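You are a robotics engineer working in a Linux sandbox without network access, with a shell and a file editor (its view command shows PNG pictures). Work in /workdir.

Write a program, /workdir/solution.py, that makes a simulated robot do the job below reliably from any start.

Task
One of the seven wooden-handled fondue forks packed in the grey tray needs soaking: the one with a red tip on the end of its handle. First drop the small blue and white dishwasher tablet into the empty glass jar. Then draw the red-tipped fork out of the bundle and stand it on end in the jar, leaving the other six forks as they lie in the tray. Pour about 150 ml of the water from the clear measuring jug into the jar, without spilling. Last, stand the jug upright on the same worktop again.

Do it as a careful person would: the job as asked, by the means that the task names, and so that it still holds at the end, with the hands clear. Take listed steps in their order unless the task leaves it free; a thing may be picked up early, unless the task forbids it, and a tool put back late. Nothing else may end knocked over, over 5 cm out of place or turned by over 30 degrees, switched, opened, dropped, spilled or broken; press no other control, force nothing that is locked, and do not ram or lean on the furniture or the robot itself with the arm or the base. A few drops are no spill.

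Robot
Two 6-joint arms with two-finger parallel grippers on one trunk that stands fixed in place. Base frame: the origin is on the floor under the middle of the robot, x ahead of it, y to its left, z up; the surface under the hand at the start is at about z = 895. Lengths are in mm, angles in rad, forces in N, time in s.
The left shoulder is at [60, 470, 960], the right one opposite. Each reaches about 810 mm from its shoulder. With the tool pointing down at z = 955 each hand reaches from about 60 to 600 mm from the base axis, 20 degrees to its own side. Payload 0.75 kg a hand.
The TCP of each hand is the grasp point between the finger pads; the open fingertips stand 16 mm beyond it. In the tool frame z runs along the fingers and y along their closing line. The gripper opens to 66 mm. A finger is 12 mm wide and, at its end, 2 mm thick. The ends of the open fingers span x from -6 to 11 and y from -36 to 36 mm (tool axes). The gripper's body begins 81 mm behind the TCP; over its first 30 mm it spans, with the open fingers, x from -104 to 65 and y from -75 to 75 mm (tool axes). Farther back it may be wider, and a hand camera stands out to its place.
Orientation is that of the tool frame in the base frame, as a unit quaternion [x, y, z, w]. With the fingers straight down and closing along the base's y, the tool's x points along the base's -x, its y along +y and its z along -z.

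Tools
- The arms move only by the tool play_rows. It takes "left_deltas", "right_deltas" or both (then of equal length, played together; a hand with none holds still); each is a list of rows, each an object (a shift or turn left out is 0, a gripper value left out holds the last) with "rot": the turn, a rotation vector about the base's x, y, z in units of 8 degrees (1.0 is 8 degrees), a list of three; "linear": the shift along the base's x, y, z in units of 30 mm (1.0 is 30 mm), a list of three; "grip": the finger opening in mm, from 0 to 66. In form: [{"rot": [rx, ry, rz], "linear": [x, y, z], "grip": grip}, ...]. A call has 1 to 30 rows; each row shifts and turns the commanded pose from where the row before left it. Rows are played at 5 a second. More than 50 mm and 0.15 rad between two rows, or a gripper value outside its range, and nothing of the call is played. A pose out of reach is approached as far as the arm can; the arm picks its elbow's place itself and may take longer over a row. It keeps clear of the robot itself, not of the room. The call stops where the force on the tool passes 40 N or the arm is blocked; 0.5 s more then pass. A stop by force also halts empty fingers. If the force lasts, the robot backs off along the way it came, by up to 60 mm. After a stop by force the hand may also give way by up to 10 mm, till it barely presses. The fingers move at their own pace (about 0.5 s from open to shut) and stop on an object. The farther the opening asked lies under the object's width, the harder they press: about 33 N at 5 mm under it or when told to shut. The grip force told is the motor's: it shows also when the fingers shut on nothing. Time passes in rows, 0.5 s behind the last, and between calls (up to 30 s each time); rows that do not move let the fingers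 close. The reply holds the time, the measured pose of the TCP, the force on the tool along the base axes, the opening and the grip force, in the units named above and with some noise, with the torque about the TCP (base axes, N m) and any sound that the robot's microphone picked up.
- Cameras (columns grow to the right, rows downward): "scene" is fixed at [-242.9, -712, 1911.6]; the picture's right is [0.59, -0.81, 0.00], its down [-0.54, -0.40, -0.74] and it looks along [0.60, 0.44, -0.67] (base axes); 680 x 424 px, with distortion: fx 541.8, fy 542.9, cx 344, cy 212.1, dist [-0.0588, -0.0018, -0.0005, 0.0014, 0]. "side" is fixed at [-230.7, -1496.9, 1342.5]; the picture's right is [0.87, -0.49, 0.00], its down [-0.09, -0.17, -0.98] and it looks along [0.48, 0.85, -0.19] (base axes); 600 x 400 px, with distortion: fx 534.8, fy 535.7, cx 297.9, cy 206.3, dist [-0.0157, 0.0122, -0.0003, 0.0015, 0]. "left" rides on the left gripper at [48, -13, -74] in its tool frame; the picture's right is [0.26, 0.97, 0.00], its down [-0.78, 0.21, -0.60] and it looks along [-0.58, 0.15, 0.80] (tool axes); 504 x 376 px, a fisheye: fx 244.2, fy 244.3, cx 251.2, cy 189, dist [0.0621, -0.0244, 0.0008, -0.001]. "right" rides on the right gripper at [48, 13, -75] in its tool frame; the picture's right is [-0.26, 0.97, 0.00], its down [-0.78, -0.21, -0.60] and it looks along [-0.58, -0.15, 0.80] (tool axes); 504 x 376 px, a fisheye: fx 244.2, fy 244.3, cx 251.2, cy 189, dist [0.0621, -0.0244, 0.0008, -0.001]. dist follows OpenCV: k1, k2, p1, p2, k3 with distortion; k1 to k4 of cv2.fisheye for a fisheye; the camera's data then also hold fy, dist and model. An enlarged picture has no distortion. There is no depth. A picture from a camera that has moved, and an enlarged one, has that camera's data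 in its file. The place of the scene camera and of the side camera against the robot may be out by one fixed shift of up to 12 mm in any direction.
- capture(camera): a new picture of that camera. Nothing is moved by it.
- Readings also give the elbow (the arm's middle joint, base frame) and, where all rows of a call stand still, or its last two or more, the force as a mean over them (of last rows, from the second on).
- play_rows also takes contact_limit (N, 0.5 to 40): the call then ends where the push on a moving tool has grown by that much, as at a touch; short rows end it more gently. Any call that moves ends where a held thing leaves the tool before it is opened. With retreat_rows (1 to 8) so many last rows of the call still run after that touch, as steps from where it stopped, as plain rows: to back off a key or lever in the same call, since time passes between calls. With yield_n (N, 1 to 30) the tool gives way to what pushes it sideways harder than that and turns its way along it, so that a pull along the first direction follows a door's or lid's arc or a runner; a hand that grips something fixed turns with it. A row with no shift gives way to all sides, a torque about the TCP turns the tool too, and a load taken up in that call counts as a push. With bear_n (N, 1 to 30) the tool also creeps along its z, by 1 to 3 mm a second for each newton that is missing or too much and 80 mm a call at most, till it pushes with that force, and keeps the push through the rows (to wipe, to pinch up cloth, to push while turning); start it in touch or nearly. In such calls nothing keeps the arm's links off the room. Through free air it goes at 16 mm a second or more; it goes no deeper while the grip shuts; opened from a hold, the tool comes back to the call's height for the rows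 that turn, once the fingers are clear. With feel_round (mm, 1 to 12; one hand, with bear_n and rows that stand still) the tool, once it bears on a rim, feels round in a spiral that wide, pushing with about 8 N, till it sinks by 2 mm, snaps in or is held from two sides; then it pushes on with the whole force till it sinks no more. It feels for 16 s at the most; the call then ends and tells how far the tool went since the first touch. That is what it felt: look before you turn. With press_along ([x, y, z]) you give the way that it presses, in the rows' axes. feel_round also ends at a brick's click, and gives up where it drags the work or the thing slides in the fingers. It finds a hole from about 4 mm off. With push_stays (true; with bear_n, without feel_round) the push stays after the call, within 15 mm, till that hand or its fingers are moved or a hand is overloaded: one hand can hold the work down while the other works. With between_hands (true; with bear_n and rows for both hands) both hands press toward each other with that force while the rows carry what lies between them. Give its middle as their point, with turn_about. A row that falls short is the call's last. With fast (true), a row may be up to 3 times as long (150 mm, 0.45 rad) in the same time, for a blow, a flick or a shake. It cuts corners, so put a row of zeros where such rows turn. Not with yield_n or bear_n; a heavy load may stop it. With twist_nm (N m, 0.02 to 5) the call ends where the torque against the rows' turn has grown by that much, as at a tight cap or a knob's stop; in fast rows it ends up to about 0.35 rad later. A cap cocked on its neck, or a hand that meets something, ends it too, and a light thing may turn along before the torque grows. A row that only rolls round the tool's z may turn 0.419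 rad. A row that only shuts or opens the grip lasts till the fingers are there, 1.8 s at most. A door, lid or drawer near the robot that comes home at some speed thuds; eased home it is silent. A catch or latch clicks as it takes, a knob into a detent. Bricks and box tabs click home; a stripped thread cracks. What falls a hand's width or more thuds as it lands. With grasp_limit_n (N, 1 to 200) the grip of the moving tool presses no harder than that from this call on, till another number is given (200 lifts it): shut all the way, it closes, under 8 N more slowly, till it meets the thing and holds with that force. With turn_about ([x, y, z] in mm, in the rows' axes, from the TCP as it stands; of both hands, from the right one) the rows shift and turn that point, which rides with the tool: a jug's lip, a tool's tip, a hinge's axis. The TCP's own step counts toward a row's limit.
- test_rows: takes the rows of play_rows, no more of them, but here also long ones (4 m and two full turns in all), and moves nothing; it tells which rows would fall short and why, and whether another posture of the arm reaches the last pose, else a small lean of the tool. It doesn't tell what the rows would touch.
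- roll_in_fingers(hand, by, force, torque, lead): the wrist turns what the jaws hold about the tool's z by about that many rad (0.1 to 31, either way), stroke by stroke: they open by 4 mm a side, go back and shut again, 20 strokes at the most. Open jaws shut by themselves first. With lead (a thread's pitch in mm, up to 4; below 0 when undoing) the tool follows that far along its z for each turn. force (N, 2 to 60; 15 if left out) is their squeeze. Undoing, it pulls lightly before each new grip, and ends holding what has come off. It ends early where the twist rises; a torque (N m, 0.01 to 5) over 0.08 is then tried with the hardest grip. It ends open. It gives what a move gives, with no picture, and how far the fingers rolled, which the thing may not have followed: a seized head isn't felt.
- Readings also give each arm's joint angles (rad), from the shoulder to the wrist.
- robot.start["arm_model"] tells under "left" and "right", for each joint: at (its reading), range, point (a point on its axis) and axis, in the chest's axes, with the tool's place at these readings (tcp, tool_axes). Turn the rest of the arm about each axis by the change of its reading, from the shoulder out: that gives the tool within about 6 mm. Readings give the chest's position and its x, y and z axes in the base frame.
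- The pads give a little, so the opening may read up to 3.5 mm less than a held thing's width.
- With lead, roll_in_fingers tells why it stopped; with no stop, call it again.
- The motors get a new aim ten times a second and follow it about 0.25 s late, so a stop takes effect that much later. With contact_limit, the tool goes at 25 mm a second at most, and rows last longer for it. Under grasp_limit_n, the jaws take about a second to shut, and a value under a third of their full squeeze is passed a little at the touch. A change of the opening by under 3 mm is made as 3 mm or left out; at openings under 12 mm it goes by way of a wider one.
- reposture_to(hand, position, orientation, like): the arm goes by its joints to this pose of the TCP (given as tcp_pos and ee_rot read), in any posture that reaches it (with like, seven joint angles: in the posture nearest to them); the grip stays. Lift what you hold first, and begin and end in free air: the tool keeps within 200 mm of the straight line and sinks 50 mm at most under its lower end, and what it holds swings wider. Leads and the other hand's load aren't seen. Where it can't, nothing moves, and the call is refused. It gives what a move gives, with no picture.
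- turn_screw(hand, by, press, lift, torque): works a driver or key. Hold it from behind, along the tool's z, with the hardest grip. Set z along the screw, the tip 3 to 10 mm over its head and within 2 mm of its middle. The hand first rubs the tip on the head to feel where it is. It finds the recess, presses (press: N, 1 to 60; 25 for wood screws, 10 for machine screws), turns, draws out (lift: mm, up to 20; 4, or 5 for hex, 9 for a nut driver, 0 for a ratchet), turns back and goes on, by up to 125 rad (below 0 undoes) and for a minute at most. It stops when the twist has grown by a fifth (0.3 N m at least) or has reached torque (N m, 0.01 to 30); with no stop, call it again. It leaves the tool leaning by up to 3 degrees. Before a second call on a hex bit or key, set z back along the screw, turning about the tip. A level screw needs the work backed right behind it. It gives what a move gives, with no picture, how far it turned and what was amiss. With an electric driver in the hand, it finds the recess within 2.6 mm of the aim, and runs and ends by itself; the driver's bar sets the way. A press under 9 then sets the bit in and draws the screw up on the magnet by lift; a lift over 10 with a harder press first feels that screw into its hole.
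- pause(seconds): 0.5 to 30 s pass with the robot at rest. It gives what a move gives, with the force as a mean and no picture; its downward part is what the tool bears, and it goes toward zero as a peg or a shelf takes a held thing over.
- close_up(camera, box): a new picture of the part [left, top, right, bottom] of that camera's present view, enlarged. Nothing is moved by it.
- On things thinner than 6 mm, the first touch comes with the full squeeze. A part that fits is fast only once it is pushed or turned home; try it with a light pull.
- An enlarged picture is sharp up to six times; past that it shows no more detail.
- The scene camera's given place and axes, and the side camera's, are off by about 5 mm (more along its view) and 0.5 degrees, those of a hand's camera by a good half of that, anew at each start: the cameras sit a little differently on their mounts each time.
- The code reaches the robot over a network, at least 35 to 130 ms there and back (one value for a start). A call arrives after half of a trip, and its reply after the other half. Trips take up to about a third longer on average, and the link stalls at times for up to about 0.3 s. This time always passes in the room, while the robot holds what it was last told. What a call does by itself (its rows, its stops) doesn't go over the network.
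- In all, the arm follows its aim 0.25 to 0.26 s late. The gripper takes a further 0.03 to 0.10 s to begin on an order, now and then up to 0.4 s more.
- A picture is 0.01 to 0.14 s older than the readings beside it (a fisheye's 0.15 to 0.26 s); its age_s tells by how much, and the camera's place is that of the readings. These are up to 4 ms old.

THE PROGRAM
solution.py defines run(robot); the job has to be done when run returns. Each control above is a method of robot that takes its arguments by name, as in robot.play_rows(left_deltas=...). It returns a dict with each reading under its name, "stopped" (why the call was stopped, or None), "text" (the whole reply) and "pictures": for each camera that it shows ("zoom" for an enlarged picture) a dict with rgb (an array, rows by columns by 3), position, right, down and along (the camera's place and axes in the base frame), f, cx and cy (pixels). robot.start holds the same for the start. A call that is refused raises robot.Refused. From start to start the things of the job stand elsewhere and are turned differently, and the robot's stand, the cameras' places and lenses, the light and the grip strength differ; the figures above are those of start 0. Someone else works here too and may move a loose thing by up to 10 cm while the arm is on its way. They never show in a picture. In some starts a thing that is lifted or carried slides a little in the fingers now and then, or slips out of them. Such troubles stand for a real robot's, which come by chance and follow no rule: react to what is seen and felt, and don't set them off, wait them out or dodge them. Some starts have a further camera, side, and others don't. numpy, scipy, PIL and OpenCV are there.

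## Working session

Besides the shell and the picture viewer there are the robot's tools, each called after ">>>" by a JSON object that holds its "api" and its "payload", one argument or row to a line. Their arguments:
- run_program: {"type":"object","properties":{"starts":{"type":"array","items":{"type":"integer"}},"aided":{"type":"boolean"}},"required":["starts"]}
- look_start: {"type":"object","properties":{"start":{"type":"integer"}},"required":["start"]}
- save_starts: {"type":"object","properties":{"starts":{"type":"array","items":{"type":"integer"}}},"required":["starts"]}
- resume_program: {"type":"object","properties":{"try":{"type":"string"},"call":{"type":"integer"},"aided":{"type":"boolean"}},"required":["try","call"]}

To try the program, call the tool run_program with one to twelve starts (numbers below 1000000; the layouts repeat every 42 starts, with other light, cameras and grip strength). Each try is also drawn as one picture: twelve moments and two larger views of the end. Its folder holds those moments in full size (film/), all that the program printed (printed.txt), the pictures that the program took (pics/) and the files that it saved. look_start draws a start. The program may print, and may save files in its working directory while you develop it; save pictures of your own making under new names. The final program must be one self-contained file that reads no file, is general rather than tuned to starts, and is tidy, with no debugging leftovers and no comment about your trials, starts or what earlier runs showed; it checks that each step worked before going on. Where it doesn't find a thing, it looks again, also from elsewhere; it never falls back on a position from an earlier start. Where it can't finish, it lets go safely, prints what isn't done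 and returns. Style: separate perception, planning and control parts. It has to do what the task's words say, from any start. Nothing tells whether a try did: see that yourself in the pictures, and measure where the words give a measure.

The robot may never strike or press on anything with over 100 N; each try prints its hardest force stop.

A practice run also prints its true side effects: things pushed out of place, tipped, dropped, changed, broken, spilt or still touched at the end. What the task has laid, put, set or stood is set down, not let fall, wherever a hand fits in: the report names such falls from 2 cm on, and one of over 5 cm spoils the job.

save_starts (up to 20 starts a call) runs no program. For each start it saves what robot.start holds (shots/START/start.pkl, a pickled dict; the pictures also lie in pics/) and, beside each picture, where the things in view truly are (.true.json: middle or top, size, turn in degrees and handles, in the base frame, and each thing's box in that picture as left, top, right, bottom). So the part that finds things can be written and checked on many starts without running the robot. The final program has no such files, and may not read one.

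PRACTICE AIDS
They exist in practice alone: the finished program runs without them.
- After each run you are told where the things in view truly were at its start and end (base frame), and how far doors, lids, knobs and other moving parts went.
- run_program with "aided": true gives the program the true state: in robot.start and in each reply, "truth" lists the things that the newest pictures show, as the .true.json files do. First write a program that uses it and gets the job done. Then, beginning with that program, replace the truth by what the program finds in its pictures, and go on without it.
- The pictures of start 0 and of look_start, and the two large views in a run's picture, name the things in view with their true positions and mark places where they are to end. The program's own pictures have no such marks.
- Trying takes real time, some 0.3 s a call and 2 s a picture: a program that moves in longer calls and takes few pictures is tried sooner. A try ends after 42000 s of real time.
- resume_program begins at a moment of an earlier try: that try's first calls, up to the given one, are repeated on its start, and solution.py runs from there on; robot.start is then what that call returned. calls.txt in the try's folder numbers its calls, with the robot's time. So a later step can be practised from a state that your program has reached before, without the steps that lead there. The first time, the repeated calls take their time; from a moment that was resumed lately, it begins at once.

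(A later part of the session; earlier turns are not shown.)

View /tmp/m.png

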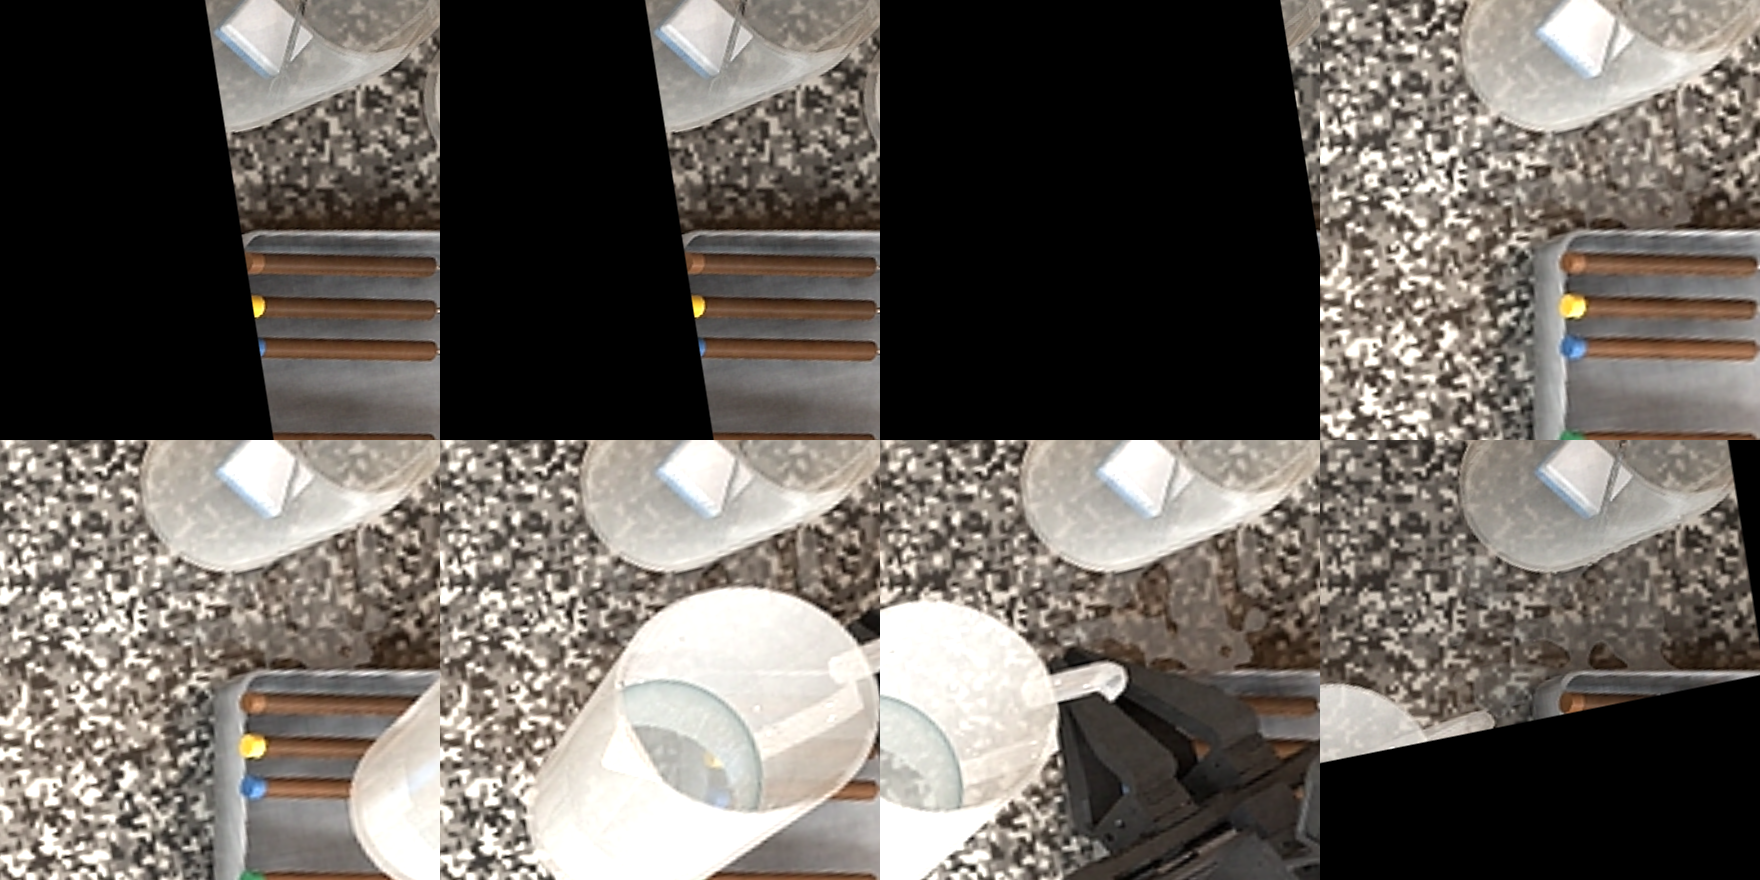

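```bash
cd /workdir; export OMP_NUM_THREADS=1; cat dev/t_rows.py; python3 dev/t_rows.py 047_start1090 205 206 211; sed -n '/^class Kinematics/,/^class /p' parts/a_geometry.py
```

```text
exec(open('/workdir/dev/env.py').read())
log=pickle.load(open('/workdir/runs/%s/rec.pkl'%sys.argv[1],'rb')); want=list(map(int,sys.argv[2:]))
rd=lambda r,h:pose(Rotation.from_quat(r[h+'_ee_rot']).as_matrix(),r[h+'_tcp_pos'])
C={h:rd(log[0][2],h) for h in KIN}; last={}
for i,(n,k,r) in enumerate(log):
    for h in KIN:
        rows=k.get(h+'_deltas',[])
        if i in want and rows: print('call',i,h,'read q before',KIN[h].from_reading(last[h]),'after',KIN[h].from_reading(r[h+'_joint angles'])); C0=C[h]
        for row in rows:
            C[h]=nudged(C[h],np.r_[30*np.array(row.get('linear',[0,0,0])),8*DEG*np.array(row.get('rot',[0,0,0]))])
            if i in want:
                up=(C[h][:3,:3]@C0[:3,:3].T)@Z
                print('  ',C[h][:3,3].round(),'tilt %.1f'%(np.arccos(up[2])/DEG),'step %.0f %.1f'%(30*np.linalg.norm(row.get('linear',0)),8*np.linalg.norm(row.get('rot',0))),KIN[h].solve(C[h]))
        if rows and r['stopped']: C[h]=rd(r,h)
        if h+'_joint angles' in r: last[h]=r[h+'_joint angles']
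call 205 right read q before [ 0.36  0.62  1.39  1.46  0.94 -1.84] after [ 0.36  0.6   1.37  1.41  0.96 -1.82]
   [ 559. -109. 1011.] tilt 2.9 step 31 2.9 [ 0.36  0.57  1.37  1.44  0.94 -1.84]
   [ 557. -109. 1014.] tilt 3.0 step 3 0.5 [ 0.36  0.56  1.37  1.44  0.94 -1.83]
   [ 557. -109. 1018.] tilt 3.2 step 4 0.3 [ 0.36  0.56  1.36  1.43  0.95 -1.82]
   [ 558. -112. 1023.] tilt 3.5 step 6 0.4 [ 0.36  0.55  1.36  1.42  0.95 -1.81]
   [ 558. -113. 1028.] tilt 3.7 step 4 0.3 [ 0.36  0.54  1.36  1.41  0.95 -1.81]
   [ 558. -113. 1030.] tilt 3.8 step 3 0.2 [ 0.36  0.54  1.35  1.41  0.95 -1.8 ]
   [ 558. -113. 1032.] tilt 3.9 step 1 0.1 [ 0.36  0.54  1.35  1.41  0.95 -1.8 ]
   [ 558. -113. 1032.] tilt 3.9 step 0 0.0 [ 0.36  0.54  1.35  1.41  0.95 -1.8 ]
call 206 right read q before [ 0.36  0.6   1.37  1.41  0.96 -1.82] after [ 0.36  0.52  1.28  1.29  0.99 -1.59]
   [ 556. -114. 1034.] tilt 0.1 step 3 0.1 [ 0.36  0.53  1.36  1.41  0.95 -1.79]
   [ 556. -114. 1040.] tilt 0.2 step 6 0.2 [ 0.36  0.52  1.35  1.4   0.95 -1.78]
   [ 555. -114. 1049.] tilt 0.4 step 8 0.2 [ 0.36  0.51  1.34  1.38  0.96 -1.75]
   [ 554. -114. 1060.] tilt 0.7 step 11 0.3 [ 0.36  0.5   1.33  1.36  0.96 -1.71]
   [ 554. -115. 1071.] tilt 1.0 step 11 0.3 [ 0.36  0.48  1.31  1.35  0.97 -1.67]
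   [ 553. -115. 1082.] tilt 1.2 step 11 0.3 [ 0.36  0.47  1.29  1.33  0.97 -1.63]
   [ 552. -115. 1091.] tilt 1.4 step 8 0.2 [ 0.36  0.46  1.28  1.31  0.98 -1.6 ]
   [ 552. -115. 1096.] tilt 1.6 step 6 0.2 [ 0.36  0.46  1.27  1.3   0.98 -1.58]
   [ 552. -115. 1099.] tilt 1.6 step 3 0.1 [ 0.36  0.45  1.26  1.3   0.98 -1.57]
   [ 552. -115. 1099.] tilt 1.6 step 0 0.0 [ 0.36  0.45  1.26  1.3   0.98 -1.57]
call 211 right read q before [ 0.36  0.51  1.28  1.29  0.99 -1.59] after [ 0.84 -0.19  1.82  0.12  0.28 -0.11]
   [ 548. -118. 1096.] tilt 0.5 step 6 1.2 [ 0.36  0.43  1.31  1.31  0.96 -1.58]
   [ 539. -120. 1098.] tilt 0.8 step 9 1.2 [ 0.37  0.39  1.37  1.33  0.93 -1.59]
   [ 530. -126. 1102.] tilt 1.1 step 12 2.1 [ 0.37  0.33  1.45  1.34  0.89 -1.6 ]
   [ 518. -134. 1108.] tilt 1.5 step 16 2.8 [ 0.37  0.26  1.54  1.36  0.84 -1.6 ]
   [ 506. -142. 1114.] tilt 2.3 step 16 3.0 [ 0.38  0.18  1.62  1.38  0.78 -1.59]
   [ 493. -150. 1120.] tilt 2.7 step 16 2.8 [ 0.39  0.11  1.7   1.39  0.73 -1.58]
   [ 481. -158. 1125.] tilt 3.2 step 16 2.8 [ 0.4   0.04  1.77  1.4   0.68 -1.56]
   [ 468. -166. 1130.] tilt 3.3 step 16 2.6 [ 0.41 -0.02  1.84  1.39  0.62 -1.53]
   [ 455. -174. 1136.] tilt 3.8 step 16 2.7 [ 0.43 -0.09  1.9   1.38  0.57 -1.49]
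   [ 443. -181. 1141.] tilt 4.2 step 16 2.7 [ 0.45 -0.16  1.95  1.35  0.51 -1.43]
   [ 433. -177. 1148.] tilt 4.3 step 13 1.1 [ 0.49 -0.19  1.96  1.3   0.46 -1.36]
   [ 425. -166. 1163.] tilt 4.1 step 19 1.0 [ 0.53 -0.21  1.93  1.22  0.42 -1.26]
   [ 417. -156. 1172.] tilt 4.0 step 16 0.5 [ 0.58 -0.22  1.92  1.12  0.38 -1.15]
   [ 408. -147. 1180.] tilt 4.0 step 15 0.4 [ 0.63 -0.23  1.9   0.99  0.34 -1.  ]
   [ 400. -138. 1187.] tilt 3.9 step 14 0.4 [ 0.68 -0.23  1.88  0.84  0.31 -0.84]
   [ 393. -130. 1194.] tilt 3.9 step 12 0.4 [ 0.72 -0.24  1.86  0.68  0.3  -0.67]
   [ 387. -123. 1200.] tilt 3.8 step 11 0.4 [ 0.76 -0.24  1.84  0.52  0.29 -0.5 ]
   [ 381. -116. 1206.] tilt 3.8 step 11 0.4 [ 0.79 -0.24  1.82  0.36  0.29 -0.34]
   [ 379. -109. 1203.] tilt 3.6 step 9 1.2 [ 0.82 -0.22  1.81  0.24  0.3  -0.21]
   [ 380. -102. 1198.] tilt 3.6 step 8 0.6 [ 0.84 -0.2   1.8   0.16  0.29 -0.13]
   [ 381.  -98. 1193.] tilt 3.7 step 6 0.5 [ 0.84 -0.19  1.8   0.12  0.28 -0.08]
   [ 381.  -98. 1193.] tilt 3.7 step 0 0.0 [ 0.84 -0.19  1.8   0.12  0.28 -0.08]
class Kinematics:
    """One arm: waist, shoulder, elbow and a spherical wrist, measured off the robot's arm model."""

    def __init__(self, model, chest):
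        used = [0, 1, 3, 4, 5, 6]
        point = np.array(model["point"])[used] + chest
        axis = np.array(model["axis"])[used]
        at = np.array(model["at"])[used]
        self.sign = np.array([1, 0, 0, 1, 0, 1]) * np.sign(axis[0, 2]) + np.array([0, 1, 1, 0, 1, 0])
        self.low, self.high = np.array(model["range"])[used].T
        self.shoulder = point[1]
        upper, fore = point[2] - point[1], point[4] - point[2]
        self.upper, self.fore = np.linalg.norm(upper), np.linalg.norm(fore)
        self.hand = np.linalg.norm(np.array(model["tcp"]) + chest - point[4])
        out = heading(at[0] * self.sign[0])
        self.upper_zero = np.arctan2(upper @ out, upper[2]) - at[1]
        self.fore_zero = np.arctan2(fore @ out, fore[2]) - at[1] - at[2]

    def from_reading(self, angles):
        return np.array(angles, float)[[0, 1, 3, 4, 5, 6]] * self.sign

    @staticmethod
    def about(axis, angle):
        c, s = np.cos(angle), np.sin(angle)
        R = np.zeros(np.shape(angle) + (3, 3))
        i, j = (axis + 1) % 3, (axis + 2) % 3
        R[..., axis, axis], R[..., i, i], R[..., j, j], R[..., i, j], R[..., j, i] = 1, c, c, -s, s
        return R

    def chain(self, q):
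        """Elbow, wrist, tool pose and joint axes for joint angles of shape (..., 6)."""
        q = np.asarray(q, float)
        waist = self.about(2, q[..., 0])
        upper = waist @ self.about(1, q[..., 1] + self.upper_zero)
        fore = waist @ self.about(1, q[..., 1] + q[..., 2] + self.fore_zero)
        rolled = fore @ self.about(2, q[..., 3])
        R = rolled @ self.about(1, q[..., 4]) @ self.about(2, q[..., 5])
        elbow = self.shoulder + self.upper * upper[..., 2]
        wrist = elbow + self.fore * fore[..., 2]
        T = np.zeros(q.shape[:-1] + (4, 4))
        T[..., :3, :3], T[..., :3, 3], T[..., 3, 3] = R, wrist + self.hand * R[..., 2], 1
        axes = np.stack([waist[..., 2], waist[..., 1], waist[..., 1], fore[..., 2], rolled[..., 1], R[..., 2]], -2)
        return elbow, wrist, T, axes

    def forward(self, q):
        return self.chain(q)[2]

    def solve(self, T, flip=False):
        """Elbow-up joint angles for poses (..., 4, 4); NaN where the wrist is out of reach."""
        R = T[..., :3, :3]
        w = T[..., :3, 3] - self.hand * R[..., 2] - self.shoulder
        q = np.zeros(w.shape[:-1] + (6,))
        q[..., 0] = np.arctan2(w[..., 1], w[..., 0])
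        d = np.linalg.norm(w, axis=-1)
        with np.errstate(invalid="ignore"):
            bend = np.arccos((d * d - self.upper ** 2 - self.fore ** 2) / (2 * self.upper * self.fore))
        lean = np.arccos(w[..., 2] / d) - np.arctan2(self.fore * np.sin(bend), self.upper + self.fore * np.cos(bend))
        q[..., 1] = lean - self.upper_zero
        q[..., 2] = lean + bend - self.fore_zero - q[..., 1]
        M = np.swapaxes(self.about(2, q[..., 0]) @ self.about(1, lean + bend), -1, -2) @ R
        s = -1 if flip else 1
        q[..., 3] = np.arctan2(s * M[..., 1, 2], s * M[..., 0, 2])
        q[..., 4] = s * np.arccos(np.clip(M[..., 2, 2], -1, 1))
        q[..., 5] = np.arctan2(s * M[..., 2, 1], -s * M[..., 2, 0])
        return q

    def track(self, poses, q):
        """Joint angles along poses (n, 4, 4), each nearest to the one before, beginning near q."""
        both = np.stack([self.solve(poses), self.solve(poses, flip=True)], 1)
        path = []
        for pair in both:
            steps = wrap(pair - q)
            q = q + steps[np.argmin(np.abs(steps).sum(1))]
            path.append(q)

    def bend(self, q):
        """How far the elbow is from being straight."""
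        return q[..., 2] + self.fore_zero - self.upper_zero

    def slack(self, q):
        """The least distance to a joint's end, in rad; negative where there is no solution."""
        room = np.minimum(q - self.low, self.high - q)
        room[..., 2] = np.minimum(room[..., 2], self.bend(q))
        return np.nan_to_num(room.min(-1), nan=-1.0)


NO_BALLS = np.zeros((0, 4))  # bodies are arrays of balls (x, y, z, radius)


def unhidden(eye, points, body):
    """Which points are seen from eye past a body."""
    ahead = unit(points - eye) @ (body[:, :3] - eye).T
    along = np.clip(ahead, 0, np.linalg.norm(points - eye, axis=1, keepdims=True))
    return np.all(((body[:, :3] - eye) ** 2).sum(1) - 2 * along * ahead + along ** 2 > body[:, 3] ** 2, 1)


class Camera:
```

```bash
cd /workdir; cat parts/d_things.py
```

```text
# ======================================================================================
# Perception: the things of the job. A vessel's frame is at the middle of its foot, z upward,
# and the jug's spout lies along x. The tablet's is at its middle, z towards its blue face;
# the fork's is at its red tip, z towards the prongs.
# ======================================================================================

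TABLET_SIZE = np.array([36.0, 26.0, 14.0])
JAR_HEIGHT, JAR_FLOOR, JAR_BORE, JAR_MOUTH = 125.0, 6.0, 40.0, 35.0
JAR_PROFILE = np.array([(43, 2), (44, 10), (44, 97), (38, 110), (38, JAR_HEIGHT)])  # radius, height
JUG_HEIGHT = 140.0
JUG_PROFILE = np.array([(43, 1), (48, JUG_HEIGHT)])
JUG_HANDLE = np.array([(-52, 0, 118.7), (-73, 0, 117.5), (-83, 0, 114), (-88, 0, 105), (-87.3, 0, 87),
                       (-86.7, 0, 68), (-86, 0, 50), (-82, 0, 40), (-73, 0, 34.5), (-50, 0, 30)])
HANDLE_RADIUS = 6.2
FORK_LENGTH, FORK_HANDLE, FORK_RADIUS = 246.0, 100.0, 5.0
TRAY_RIM = 30.0
SURE = 0.95  # the evidence under an outline that shows a vessel is there


def standing(x, y, yaw=0.0, height=0.0):
    return pose(rotation(yaw * Z), on_top([x, y], height))


def yaw_of(T):
    return np.arctan2(T[1, 0], T[0, 0])


def ring(radius, height, angles):
    return np.stack(np.broadcast_arrays(radius * np.cos(angles), radius * np.sin(angles), height), -1)


def facing_arc(eye, radius, height, half=70 * DEG, count=8):
    """The part of a level circle that faces the eye."""
    return strokes(ring(radius, height, np.arctan2(eye[1], eye[0]) + np.linspace(-half, half, count + 1)))


def vessel_outline(profile, eye):
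    """Flanks, rim and foot of a round vessel, as seen from eye in its own frame."""
    heights = np.linspace(profile[0, 1] + 4, profile[-1, 1], 9)
    radii = np.interp(heights, profile[:, 1], profile[:, 0])
    bearing, aside = np.arctan2(eye[1], eye[0]), np.arccos(np.minimum(radii / np.hypot(*eye[:2]), 0.9))
    flanks = [strokes(ring(radii, heights, bearing + side * aside)) for side in (-1, 1)]
    return np.concatenate(flanks + [strokes(ring(*profile[-1], np.linspace(0.4, 2 * np.pi - 0.4, 19))),
                                    facing_arc(eye, *profile[0])])


def tube_outline(line, radius, eye):
    """The two flanks of a round bar along a line of points."""
    pieces = strokes(line)
    aside = radius * unit(np.cross(pieces[:, 1] - pieces[:, 0], pieces.mean(1) - eye))[:, None]
    return np.concatenate([pieces + aside, pieces - aside])


def jar_outline(eye):
    return vessel_outline(JAR_PROFILE, eye)


def jug_body_outline(eye):
    return vessel_outline(JUG_PROFILE, eye)


def jug_outline(eye):
    return np.concatenate([jug_body_outline(eye), tube_outline(JUG_HANDLE, HANDLE_RADIUS, eye)])


def tablet_outline(eye):
    """The tablet's border, and the seam between its two colours."""
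    half, lines = TABLET_SIZE / 2 - 0.4, []
    for along, a, b in ((X, Y, Z), (Y, Z, X), (Z, X, Y)):
        corners = np.array([a + b, a - b, b - a, -a - b]) * half
        aside = unit(corners - eye) @ np.cross(along, eye)
        lines += [(corners[np.argmin(aside)], along), (corners[np.argmax(aside)], along)]
    lines += [(np.sign(eye) * half * X, Y), (np.sign(eye) * half * Y, X)]
    return np.concatenate([strokes(middle + np.outer(np.linspace(-0.8, 0.8, 3), along * half)) for middle, along in lines])


def fork_outline(eye):
    across = unit(np.cross(Z, eye)) * FORK_RADIUS * 0.7
    ends = [[[*across[:2], z], [*-across[:2], z]] for z in (0.0, 10.0)]
    return np.concatenate([tube_outline(np.outer(np.linspace(2, FORK_HANDLE - 5, 9), Z), FORK_RADIUS, eye), ends])


def better_half(values, weights):
    """The weighted mean of the better half of some values; a thing may be hidden in the other pictures."""
    order, quota = np.argsort(-values), weights.sum() * (len(values) // 2 + 1) / len(values)
    return float(np.diff(np.minimum(np.r_[0, np.cumsum(weights[order])], quota)) @ values[order] / quota)


def fit_thing(shape, T, cameras, shift, turn, reaches, depth=3.0, about=(0, 0, 0)):
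    """Refine a thing's pose, doubtful by shift (mm) and turn (rad) along the base's axes; also the evidence."""
    spread = np.r_[np.broadcast_to(shift, 3), np.broadcast_to(turn, 3)].astype(float)
    free, pivot = spread > 0, pose(p=about)

    def moved(numbers):
        six = np.zeros(6)
        six[free] = numbers
        return nudged(T @ pivot, six) @ inverse(pivot)

    def outline(numbers, camera):
        P = moved(numbers)
        return apply(P, shape(apply(inverse(P), camera.position)))

    def shown(numbers, camera):
        return camera.shows(outline(numbers, camera).mean(1)).mean()

    cameras = [camera for camera in cameras if shown(0 * spread[free], camera) > 0.3]
    if not cameras:
        return T, 0.0
    numbers, evidence = fit_outline(outline, cameras, 0 * spread[free], spread[free], reaches, depth)
    return moved(numbers), better_half(evidence, np.array([shown(numbers, camera) ** 2 + 1e-6 for camera in cameras]))


def grid(low, high, step):
    return np.stack(np.meshgrid(*[np.arange(a, b, step) for a, b in zip(low, high)]), -1).reshape(-1, 2)


def peaks(points, scores, apart, count):
    """The best points, no two of them near each other."""
    chosen = []
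    while len(chosen) < count and len(points):
        chosen.append(points[np.argmax(scores)])
        far = np.linalg.norm(points - chosen[-1], axis=1) > apart
        points, scores = points[far], scores[far]
    return chosen


def veiled_places(covers, places, count):
    """Those of some places where something round, pale and of a jar's size dims the worktop's speckle."""
    turn = np.r_[np.linspace(-90, 90, 7), [-90, 90] * 3, np.linspace(90, 270, 7)] * DEG
    height = np.r_[np.zeros(7), np.repeat([30, 60, 90], 2), np.full(7, 120)]
    scores = np.zeros(len(places))
    for cover in covers:
        eye = cover.eye
        angles = np.arctan2(eye[1] - places[:, 1], eye[0] - places[:, 0])[:, None] + turn

        def behind(layer, radius):
            points = on_top(places)[:, None] + ring(radius, height, angles)
            ground = eye + (points - eye) * ((eye[2] - TOP) / np.maximum(eye[2] - points[..., 2], 1))[..., None]
            return sample(np.pad(layer[1:-1, 1:-1].astype(np.float32), 1), (ground[..., :2] - MAP_FROM)[..., ::-1])

        inside = behind(cover.bare, 32) + behind(cover.bare, 12)
        scores += (behind(cover.bare, 57) * behind(cover.veiled, 32) - 0.5 * inside).sum(1)
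    return peaks(places[scores > 0], scores[scores > 0], 50, count)


def handle_evidence(camera, jugs):
    """For each of some poses of the jug in one place: how well a pale bar with two edges shows where its handle would be."""
    eye = apply(inverse(jugs[0]), camera.position)
    wall = apply(jugs[0], np.concatenate([facing_arc(eye, 46, height).mean(1) for height in (80, 100, 120)]))
    if camera.shows(wall).sum() < 4:
        return np.zeros(len(jugs))
    pale = np.median(sample(camera.rgb, camera.project(wall[camera.shows(wall)])), 0)
    flanks = np.array([apply(T, tube_outline(JUG_HANDLE, HANDLE_RADIUS, apply(inverse(T), camera.position))) for T in jugs])
    scale = camera.focal[0] / np.linalg.norm(eye - 70 * Z)
    edges = edge_evidence(camera, camera.project(flanks.reshape(-1, 2, 3)), np.linspace(-2, 2, 7) * scale, max(4 * scale, 2.5))[0]
    edges = np.minimum(np.sqrt(np.maximum(edges.max(1), 0)), 1.2).reshape(len(jugs), 2, -1).min(1)
    pieces = strokes(JUG_HANDLE)
    bar = np.array([apply(T, np.linspace(pieces[:, 0], pieces[:, 1], 7, axis=1)[:, 1:-1]) for T in jugs])
    colour = sample(camera.rgb, camera.project(bar)) / pale
    milky = np.clip((colour.min(-1) - np.ptp(colour, axis=-1) - 0.55) / 0.2, -1, 1).mean(-1)
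    shown = camera.shows(bar.mean(2).reshape(-1, 3)).reshape(milky.shape)
    return (milky * np.where(milky > 0, edges, 0.5) * shown).mean(1)


def vessel_fits(shape, places, cameras):
    """(evidence, pose) of a round vessel fitted at each place, the best first."""
    fits = [fit_thing(shape, standing(*xy), cameras, (8, 8, 0), 0, (16, 6, 3))[::-1] for xy in places]
    return sorted(fits, key=lambda fit: -fit[0])


def with_handle(body, cameras):
    """The jug's whole pose, given that of its round body."""
    jugs = [standing(*body[:2, 3], yaw) for yaw in np.arange(0, 360, 4) * DEG]
    T = jugs[np.argmax(np.sum([handle_evidence(camera, jugs) for camera in cameras], 0))]
    return fit_thing(jug_outline, T, cameras, (2, 2, 0), (0, 0, 0.1), (5, 2))[0]


def find_vessels(cameras, covers):
    """The jar and the jug, anywhere on the worktop; None for both if one is missing."""
    places = veiled_places(covers, grid([250, -430], [720, 340], 6), 5)
    pairs = [(min(a, b), a + b, jar, jug) for a, jar in vessel_fits(jar_outline, places, cameras)
             for b, jug in vessel_fits(jug_body_outline, places, cameras) if np.linalg.norm(jar[:2, 3] - jug[:2, 3]) > 80]
    weaker, _, jar, jug = max(pairs, key=lambda pair: pair[1], default=(0, 0, None, None))
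    return (jar, with_handle(jug, cameras)) if weaker > SURE else (None, None)


def refind_vessel(shape, last, other, cameras):
    """A vessel that stood at last and may have been moved a hand's width, though not onto the other; or None."""
    evidence, T = vessel_fits(shape, [last[:2, 3]], cameras)[0]
    print("      refind", round(evidence, 2), (T[:2, 3] - last[:2, 3]).round(1).tolist())  #DBG
    if evidence < SURE + 0.1:
        places = last[:2, 3] + grid([-126, -126], [127, 127], 6)
        places = places[np.linalg.norm(places - other[:2, 3], axis=1) > 80]
        fits = vessel_fits(shape, veiled_places(map(Cover, cameras), places, 3), cameras)
        print("         others", [(round(e, 2), (T[:2, 3] - last[:2, 3]).round(1).tolist()) for e, T in fits[:2]])  #DBG
        if fits and fits[0][0] > evidence + 0.1:
            evidence, T = fits[0]
    return T if evidence > SURE - 0.1 else None


def held_jug(expected, tool, cameras):
    """The jug in the fingers, where it may have slid or swung round; or None. A large change has to be seen clearly."""
    def fit(start):
        T, evidence = fit_thing(jug_outline, start, cameras, 2.5, 0.08, (10, 5, 2), about=apply(inverse(expected), tool[:3, 3]))
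        change = difference(inverse(T) @ tool, inverse(expected) @ tool)
        return evidence - np.linalg.norm(change[:3]) / 300 - np.linalg.norm(change[3:]) / 4, T

    fits = [fit(expected)]
    if fits[0][0] < SURE:
        for swivel, swing in grid([-30, -30], [31, 31], 15) * DEG:
            T = turned(expected, swing * tool[:3, 1], tool[:3, 3])
            fits += [fit(turned(T @ pose(p=-slide * Z), swivel * T[:3, 2], tool[:3, 3])) for slide in (0, 18)]
    score, T = max(fits, key=lambda fit: fit[0])
    print("      held", round(score, 2), len(fits), (difference(inverse(expected) @ T, np.eye(4)) * [1, 1, 1, 57, 57, 57]).round().astype(int), "tilt", round(np.arccos(T[2, 2]) / DEG, 1))  #DBG
    return T if score > SURE - 0.12 else None


def patches(mask):
    """The pixels of each connected part of a mask."""
    _, labels, stats, _ = cv2.connectedComponentsWithStats(mask.astype(np.uint8))
    return [np.argwhere(labels == label)[:, ::-1] for label in np.flatnonzero(stats[1:, cv2.CC_STAT_AREA] >= 6) + 1]


def sightings(camera, mask, least, most):
    """(eye, ray, area) of each patch of a mask on the worktop with an area between least and most (mm2)."""
    found = []
    for pixels in patches(mask):
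        point = camera.on_level(pixels, TOP + 20).mean(0)
        area = len(pixels) * (np.linalg.norm(point - camera.position) / camera.focal[0]) ** 2
        if least < area < most and camera.sees(pixels).all() and np.all(np.abs(point[:2] - [450, -50]) < [330, 560]):
            found.append((camera.position, unit(point - camera.position), area))
    return found


def meetings(sights, heights, within):
    """The points in which two or more lines of sight meet, the best seen first.

    They lie at one of some heights over the worktop; at the first, unless the lines tell otherwise.
    """
    heights = np.array(heights, float)[:, None]
    while len(sights) > 1:
        eyes, rays, areas = map(np.array, zip(*sights))
        points = eyes + rays * ((TOP + heights - eyes[:, 2]) / rays[:, 2])[..., None]
        votes = np.maximum(1 - (np.linalg.norm(np.cross(points[:, :, None] - eyes, rays), axis=-1) / within) ** 2, 0)
        weights = (votes @ np.sqrt(areas)) * (votes.sum(-1) > 1.3) * (1 - np.abs(heights - heights[0]) / 1000)
        if not weights.any():
            return
        level, seed = np.unravel_index(np.argmax(weights), weights.shape)
        yield np.average(points[level], 0, votes[level, seed])
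        sights = [sight for sight, vote in zip(sights, votes[level, seed]) if vote == 0]


def channels(camera):
    return np.moveaxis(blur(camera.rgb, 0.7) + 8, -1, 0)


def blue_mask(camera):
    r, g, b = channels(camera)
    return (b > 1.3 * r) & (g > 1.12 * r) & (b > g) & (g > 0.6 * b) & (b > 70)


def tablet_likeness(tablets, cameras):
    """For each of many poses, up to 1: how well the tablet's blue, and its white where that faces up, fit the pictures."""
    steps = (-0.8, -0.27, 0.27, 0.8)
    spots = np.array([np.roll([side, u, v], k) for k in range(3) for side in (-1, 1) for u in steps for v in steps])
    areas = TABLET_SIZE.prod() / (np.abs(np.trunc(spots)) @ TABLET_SIZE) / 16
    points, normals = [np.einsum("nij,mj->nmi", tablets[:, :3, :3], v) for v in (spots * TABLET_SIZE / 2, np.trunc(spots))]
    blue, white = spots[:, 2] > 0, (spots[:, 2] < 0) & (normals[..., 2] > 0.7)
    middle, disc, scores = tablets[:, :3, 3].mean(0), grid([-34, -34], [35, 35], 2), []
    for camera in cameras:
        if camera.shows(middle[None])[0]:
            pixels, mask = camera.project(points + tablets[:, None, :3, 3]), blue_mask(camera).astype(np.float32)
            around = middle + disc[np.linalg.norm(disc, axis=1) < 34] @ tool_axes(middle - camera.position, X)[:, :2].T
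            all_blue = 4 * sample(mask, camera.project(around)).sum()
            shown = np.maximum(normals @ unit(camera.position - middle), 0) * areas
            found = np.minimum((shown * blue * sample(mask, pixels)).sum(-1), all_blue)
            found += (shown * white * sample(np.clip((channels(camera).min(0) - 140) / 30, 0, 1) * (1 - mask), pixels)).sum(-1)
            scores.append(2 * found / ((shown * (blue + 2 * white)).sum(-1) + all_blue + 30))
    return np.mean(np.sort(scores, 0)[len(scores) // 3:], 0) if scores else np.zeros(len(tablets))


def tablet_about(middle, cameras):
    """The likeness and the pose of the tablet near a point: on any of its faces, on the worktop or on something low."""
    fits = []
    for turn, size in ((0 * X, 14), (np.pi * X, 14), (np.pi / 2 * X, 26), (np.pi / 2 * Y, 36)):
        raised = middle[2] - TOP > size / 2 + 12
        tablets = np.array([standing(*xy, yaw, middle[2] - TOP - 2 if raised else size / 2) @ pose(rotation(turn))
                            for xy in middle[:2] + grid([-12, -12], [13, 13], 4) for yaw in np.arange(0, 360, 15) * DEG])
        T = tablets[np.argmax(tablet_likeness(tablets, cameras))]
        T = fit_thing(tablet_outline, T, cameras, (3, 3, 3 * raised), (0.1 * raised, 0.1 * raised, 0.2), (4, 2, 1.5), 2.0)[0]
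        fits.append((tablet_likeness(T[None], cameras)[0] - size / 500, T))
    print("      tablet likeness", [round(float(fit[0]), 2) for fit in fits], (middle - TOP * Z).round())  #DBG
    return max(fits, key=lambda fit: fit[0])


def find_tablet(cameras, jar, least):
    """The tablet outside the jar, no higher than on the forks and with at least some likeness; or None."""
    sights = [sight for camera in cameras for sight in sightings(camera, blue_mask(camera), 70, 1700)]
    fits = [tablet_about(middle, cameras) for middle in meetings(sights, [11, *range(4, 120, 3)], 22)
            if np.linalg.norm(middle[:2] - jar[:2, 3]) > 48 and middle[2] < TOP + 57]
    likeness, T = max(fits, key=lambda fit: fit[0], default=(0, None))
    return T if likeness > least else None


def refind_tablet(last, cameras):
    """The tablet from near by; None if it no longer lies as it did."""
    tablets = np.array([nudged(last, np.r_[xy, 0, 0, 0, yaw]) for xy in grid([-18, -18], [19, 19], 3) for yaw in np.arange(-90, 90, 15) * DEG])
    T = tablets[np.argmax(tablet_likeness(tablets, cameras))]
    T = fit_thing(tablet_outline, T, cameras, (3, 3, 0), (0, 0, 0.2), (4, 2, 1.5), 2.0)[0]
    print("      tablet again", tablet_likeness(T[None], cameras).round(2), (difference(T, last) * [1, 1, 1, 57, 57, 57]).round(1))  #DBG
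    unmoved = apart(T, last) < 14 and abs(difference(T, last)[5]) < 25 * DEG
    return T if unmoved and tablet_likeness(T[None], cameras)[0] > 0.5 else None


def tablet_in(jar, cameras):
    """Where on the jar's floor the tablet lies, either side up, in the jar's frame; or None."""
    places = grid([-22, -22], [23, 23], 2)
    places = np.pad(places[np.linalg.norm(places, axis=1) < 23], ((0, 0), (0, 1)))
    turn = np.arange(8) * np.pi / 4
    lump = np.concatenate([ring(11, JAR_FLOOR + 3, turn), ring(11, JAR_FLOOR + 12, turn), ring(4, JAR_FLOOR + 8, turn)])
    shares = []
    for camera in cameras:
        pixels = camera.project(apply(jar, places[:, None] + lump))
        if camera.sees(pixels).all():
            colour = blur(camera.rgb, 1.5 * camera.focal[0] / np.linalg.norm(jar[:3, 3] - camera.position)) + 8
            floor = camera.project(apply(jar, ring(36, np.array([[10], [25]]), np.arange(24) * np.pi / 12)))
            seen = sample(colour, pixels) / np.median(sample(colour, floor), (0, 1))
            shares.append((((seen[..., 2] > 1.2 * seen[..., 0]) & (seen[..., 2] > 1)) | (seen.min(-1) > 1.22)).mean(1))
    print("      tablet shares", [round(float(s.max()), 2) for s in shares])  #DBG
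    showing = [share for share in shares if share.max() > 0.35]
    if len(showing) <= 0.6 * len(shares):
        return None
    share = np.mean(showing, 0)
    return places[share > share.max() - 0.05].mean(0)


def red_mask(camera):
    r, g, b = channels(camera)
    return (r > 1.75 * g) & (b > 0.8 * g) & (r > 60)


def red_votes(cameras, forks, within):
    """For each of some poses of the fork: how many pictures show something small and red near its tip."""
    tips, votes = forks[:, :3, 3] + 4.5 * forks[:, :3, 2], np.zeros(len(forks))
    for camera in cameras:
        sight, misses = tips - camera.position, np.full(len(tips), float(within))
        for pixels in patches(red_mask(camera)):
            area = len(pixels) * (np.linalg.norm(sight, axis=1) / camera.focal[0]) ** 2
            miss = np.linalg.norm(np.cross(sight, camera.rays(pixels.mean(0))), axis=1)
            misses = np.where((area > 15) & (area < 300), np.minimum(misses, miss), misses)
        votes += 1 - (misses / within) ** 2
    return votes


def fork_from(tip, slopes, cameras):
    """The fork with its red tip at a point: it lies the way, at one of some slopes, in which a strip of wood shows."""
    ways = np.array([ring(np.cos(slope), np.sin(slope), np.arange(0, 360, 1.5) * DEG) for slope in slopes])
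    lines, wood = tip + ways[..., None, :] * np.arange(10, FORK_HANDLE - 10, 3)[:, None], np.zeros(ways.shape[:2])
    for camera in cameras:
        r, _, b = channels(camera)
        aside = 8 * unit(np.cross(ways, tip - camera.position))[..., None, :]
        pixels = camera.project([lines, lines + aside, lines - aside])
        middle, *flanks = sample(np.clip(r - 1.15 * b, 0, 30), pixels)
        wood += ((middle - 0.4 * sum(flanks)) * camera.sees(pixels).all(0)).mean(-1)
    wood = ndimage.gaussian_filter1d(wood, 1.5, mode="wrap")
    print("      wood", wood.max(1).round())  #DBG
    way = ways.reshape(-1, 3)[np.argmax(wood * np.r_[1, np.full(len(slopes) - 1, 0.8)][:, None])]
    T = pose(tool_axes(way, Z), tip - 4.5 * way - Z)
    return fit_thing(fork_outline, T, cameras, (2, 2, 1), (0.01, 0.01, 0.03), (3, 1.5), 2.0)[0]


def find_fork(cameras):
    """The red-tipped fork where it lies, most likely with its prongs down at the worktop's level; or None."""
    sights = [sight for camera in cameras for sight in sightings(camera, red_mask(camera), 25, 300)]
    tip = next(meetings(sights, [TRAY_RIM + 6, *range(4, 60)], 8), None)
    return None if tip is None else fork_from(tip, np.arcsin((TOP + np.array([6, 30, 55]) - tip[2]) / FORK_LENGTH), cameras)


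def refind_fork(last, cameras):
    """The fork from near by, at the height at which it lay; or None."""
    sights = [sight for camera in cameras for sight in sightings(camera, red_mask(camera), 25, 300)]
    tip = next(meetings(sights, [apply(last, 4.5 * Z)[2] - TOP + 1], 8), None)
    return None if tip is None else fork_from(tip, [np.arcsin(last[2, 2])], cameras)


def held_fork(expected, cameras):
    """The fork in the fingers, where it may have slid or swivelled a little; None if its red tip is not there."""
    forks = np.array([expected @ pose(p=slide * Z) for slide in range(-30, 31)])
    votes = red_votes(cameras, forks, 9)
    if not votes.any():
        return None
    return fit_thing(fork_outline, forks[np.argmax(votes)], cameras, 2, 0.06, (6, 3, 1.5), 2.0, about=FORK_HANDLE / 2 * Z)[0]


def leaning_fork(yaw, lean):
    """The fork in the jar's frame, with its prongs on the floor and its stem on the rim."""
    up = np.sin(lean) * heading(yaw) + np.cos(lean) * Z
    prongs = (JAR_MOUTH - 2) * heading(yaw) + JAR_HEIGHT * Z - up * (JAR_HEIGHT - JAR_FLOOR) / up[2]
    return pose(tool_axes(-up, heading(yaw + np.pi / 2)), prongs + FORK_LENGTH * up)


def standing_fork(jar, cameras, lying, expected):
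    """How the fork leans in the jar, in the jar's frame; None if its red tip does not show up there as well as where it may lie.

    Where it is expected to stand, one picture will do.
    """
    forks = np.array([leaning_fork(yaw, lean) for yaw, lean in grid([0, 2], [360, 35], 3) * DEG])
    votes = red_votes(cameras, jar @ forks, 25)
    rival = 0 if lying is None else red_votes(cameras, lying[None], 25)[0]
    print("      standing votes", votes.max().round(2), "rival", np.round(rival, 2), len(cameras))  #DBG
    if votes.max() < max(2.3 if expected is None else 0.8, rival - 0.5):
        return None
    if expected is not None:
        votes -= np.linalg.norm(forks[:, :3, 3] - expected[:3, 3], axis=1) / 500
    return forks[np.argmax(votes)]
```

```bash
cd /workdir; cat parts/b_outline.py; cat dev/rec.py; cat dev/t_margin.py
```

```text
# ======================================================================================
# Perception: fitting the outline of a known shape to pictures
# ======================================================================================


def sample(image, pixels):
    """The picture's values at pixels of any shape (..., 2)."""
    flat = np.asarray(pixels, np.float32).reshape(-1, 2)
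    rows = np.resize(flat, (len(flat) // 1024 + 1, 1024, 2))
    values = cv2.remap(image, rows, None, cv2.INTER_LINEAR, borderMode=cv2.BORDER_REPLICATE)
    return values.reshape((-1,) + image.shape[2:])[:len(flat)].reshape(pixels.shape[:-1] + image.shape[2:])


def strokes(points, length=None):
    """A polyline as short straight pieces, shape (n, 2, 3)."""
    points = np.asarray(points, float)
    if length:
        parts = [np.linspace(a, b, max(round(np.linalg.norm(b - a) / length), 1), endpoint=False)
                 for a, b in zip(points, points[1:])]
        points = np.concatenate(parts + [points[-1:]])
    return np.stack([points[:-1], points[1:]], 1)


def edge_evidence(camera, ends, offsets, depth):
    """How much the picture differs between the two sides of each stroke, moved sideways by offsets."""
    tangent = ends[:, 1] - ends[:, 0]
    normal = unit(tangent[:, ::-1] * [1, -1] + 1e-9)
    step = offsets[1] - offsets[0]
    n = max(int(round(depth / step)), 2)
    across = offsets[0] + (np.arange(len(offsets) + 2 * n - 1) - n + 0.5) * step
    along = np.linspace(0.04, 0.96, 12)
    pixels = (ends[:, None, None, 0] + across[None, :, None, None] * normal[:, None, None]
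              + along[None, None, :, None] * tangent[:, None, None])
    values = sample(camera.rgb, pixels).astype(float)
    channels = np.stack([values.mean(-1), values[..., 0] - values[..., 2]], -1)
    floor = np.array([3.0, 3.0]) ** 2
    sums = [np.cumsum(np.pad((channels ** k).mean(2), ((0, 0), (1, 0), (0, 0))), 1) for k in (1, 2)]
    mean, square = [(s[:, n:] - s[:, :-n]) / n for s in sums]
    spread = np.maximum(square - mean ** 2, 0) + floor
    both = (spread[:, n:] + spread[:, :-n]) / 2 + (mean[:, n:] - mean[:, :-n]) ** 2 / 4
    score = (np.log(both) - np.log(spread[:, n:] * spread[:, :-n]) / 2).sum(-1)
    score[~camera.sees(pixels[:, n:-n + 1, 6], 3)] = 0
    return score, normal


def fit_outline(outline, cameras, start, spread, reaches, depth=3.0):
    """Adjust the numbers of a shape till its outline lies on edges in the pictures.

    outline(numbers, camera) gives strokes in space; it is searched for within each of reaches
    (mm) in turn. Returns the numbers and the mean evidence under each picture's strokes.
    """
    start, spread = np.array(start, float), np.array(spread, float)
    numbers = start.copy()
    for reach in reaches:
        grid = np.linspace(-reach, reach, 2 * int(np.clip(reach * 3, 8, 30)) + 1)
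        scores, slopes, owner = [], [], []
        for index, camera in enumerate(cameras):
            space = outline(numbers, camera)
            ends = camera.project(space)
            scale = camera.focal[0] / np.median(np.linalg.norm(space[:, 0] - camera.position, axis=1))
            score, normal = edge_evidence(camera, ends, grid * scale, max(depth * scale, 2.5))
            moved = [camera.project(outline(numbers + 0.01 * d, camera)) - ends for d in np.diag(spread)]
            used = camera.shows(space.mean(1))
            slopes.append((np.einsum("pnek,nk->np", moved, normal) / (0.02 * scale))[used])
            scores.append(np.sqrt(np.maximum(score[used], 0)))
            owner.append(np.full(used.sum(), index))
        score, slope, owner = np.concatenate(scores), np.concatenate(slopes), np.concatenate(owner)
        if len(score) < 4:
            return numbers, np.zeros(len(cameras))
        step, drawn = np.zeros(len(start)), (numbers - start) / spread
        for width in np.repeat(np.geomspace(reach * 0.7, max(reach / 8, 0.5), 6), 4):
            near = np.exp(-0.5 * ((grid - (slope @ step)[:, None]) / width) ** 2)
            odds = near * np.exp(6 * np.minimum(score, 1.5))
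            total = odds.sum(1) + 1e-9
            trust = total / (total + 20 * near.sum(1) + 1e-9) / max(width / 2, 0.5) ** 2
            aim = odds @ grid / total
            step = np.linalg.solve((slope.T * trust) @ slope + np.eye(len(start)), (slope.T * trust) @ aim - drawn)
        numbers = numbers + step * spread
    near = np.abs(grid - (slope @ step)[:, None]) < 0.8
    under = (score * near).max(1)
    return numbers, np.array([under[owner == i].mean() if (owner == i).any() else 0.0 for i in range(len(cameras))])


import pickle as _pickle, gc as _gc, builtins as _b
class _Rec:
    def __init__(s,robot,resume=None):
        s.r=robot; s.Refused=robot.Refused; s.old=[]
        if resume:
            s.old=_pickle.load(open('/workdir/runs/%s/rec.pkl'%resume[0],'rb'))[:resume[1]+1]
            s.log=[s.old.pop(0)]; s.start=s._full(s.log[0][2])
        else:
            s.start=robot.start; s.log=[('start',{},s._strip(robot.start))]
        s.replay=bool(resume)
    def _strip(s,r):
        r=dict(r)
        if 'pictures' in r: r['pictures']={k:dict(p,rgb=cv2.imencode('.png',p['rgb'])[1]) for k,p in r['pictures'].items()}
        return r
    def _full(s,r):
        r=dict(r)
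        if 'pictures' in r: r['pictures']={k:dict(p,rgb=cv2.imdecode(p['rgb'],1)) for k,p in r['pictures'].items()}
        return r
    def _fix(s):
        for a in [o for o in _gc.get_objects() if isinstance(o,Arm)]:
            h=a.side; rd=lambda r:pose(Rotation.from_quat(r[h+'_ee_rot']).as_matrix(),r[h+'_tcp_pos']); C=rd(s.start)
            for n,k,r in s.log[1:]:
                for row in k.get(h+'_deltas',[]):
                    C=nudged(C,np.r_[30*np.array(row.get('linear',[0,0,0])),8*DEG*np.array(row.get('rot',[0,0,0]))])
                if h+'_deltas' in k and r['stopped']: C=rd(r)
            a.command=C
    def __getattr__(s,n):
        def f(**k):
            if s.old:
                e=s.old.pop(0); assert e[0]==n,('replay differs at',len(s.log),e[0],n); s.log.append(e); r=s._full(e[2])
                if not s.old: s._fix(); print('--- live from call',len(s.log))
            else:
                r=getattr(s.r,n)(**k); s.log.append((n,k,s._strip(r)))
            s.last=r; return r
        return f
_run=run
def run(robot):
    r=_Rec(robot,globals().get('RESUME'))
    try: _run(r)
    finally: _pickle.dump(r.log,open('rec.pkl','wb'))
def print(*a):
    t=' '.join(map(str,a)); open('log.txt','a').write(t+'\n')
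    if t[:1] not in ' =': _b.print(t)
_SHOTS=[]
def _pack(c): return dict(c.__dict__,rgb=cv2.imencode('.png',c.rgb.clip(0,255).round().astype(np.uint8))[1])
def _spy(name):
    f=globals()[name]
    def g(*a,**k):
        r=f(*a,**k); cams=next(x for x in a if isinstance(x,list) and x and isinstance(x[0],Camera))
        _SHOTS.append(dict(i=len(_R[0].log),fn=name,cams=[_pack(c) for c in cams],args=[x.__name__ if callable(x) else x for x in a if not isinstance(x,list)],kw=k,res=r)); return r
    globals()[name]=g
for _n in ('find_vessels','refind_vessel','held_jug','held_fork','refind_tablet','refind_fork','jar_volume'): _spy(_n)
_R=[]; _init=_Rec.__init__
def _i(s,*a): _R.append(s); _init(s,*a)
_Rec.__init__=_i
_run2=run
def run(robot):
    try: _run2(robot)
    finally: _pickle.dump(_SHOTS,open('spy.pkl','wb'))
"""Planner margins: every layout with jittered things; prints what fails."""
exec(open('/workdir/dev/env.py').read())
import time
def gn(g): return ('H' if g[2,3]<110 else 'R%d/'%round(np.arctan2(g[1,3],g[0,3])/DEG))+'%d,%d'%(round(np.arctan2(g[1,2],g[0,2])/DEG),round(np.arcsin(-g[2,2])/DEG))
def jittered(s,rng):
    sc=fake_scene(s); cov=sc.room.covered
    cov=ndimage.shift(cov,rng.integers(-1,2,2)*(rng.random(2)<0.5),order=0,mode='nearest')|cov
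    j=lambda T,sg,yaw:nudged(T,np.r_[rng.normal(0,sg,2),0,0,0,rng.normal(0,yaw*DEG)])
    return Scene(sc.arms,sc.room.front+rng.integers(-3,4),cov,j(sc.tablet,2,3),j(sc.fork,2,0.5),j(sc.jar,2.5,0),j(sc.jug,2.5,3))
for s in (map(int,sys.argv[1:]) if sys.argv[1:] else range(42)):
    rng=np.random.default_rng(s); outs=[]; t=time.time()
    for n in range(int(os.environ.get('N',5))):
        sc=jittered(s,rng); out=''
        if plan_tablet(sc) is None: out+='NOTABLET '
        sc.tablet_in_jar=np.r_[rng.uniform(-14,14,2),0]; holds=footholds(sc)
        p=plan_fork(sc,holds)
        if p is None: outs.append(out+'NOFORK'); continue
        poses=plan_standing(sc,*p,holds)[1]; sc.fork_in_jar=inverse(sc.jar)@poses[3]@inverse(p[1])
        out+='[%d] '%round(np.arctan2(*sc.fork_in_jar[1::-1,3])/DEG)
        for k in range(4):
            r,p=plan_jug(sc,k)
            if r is None: break
            out+='%s%s>'%(r[0].side[0],gn(r[1])); sc.jug=nudged(r[3],np.r_[rng.normal(0,3,2),0,0,0,rng.normal(0,4*DEG)])
        outs.append(out+('NOPOUR' if p is None else p.arm.side[0]+gn(p.grasp)+' %.1f'%p.worth))
    print(s,' | '.join(outs),'%.0fs'%(time.time()-t),flush=True)
```

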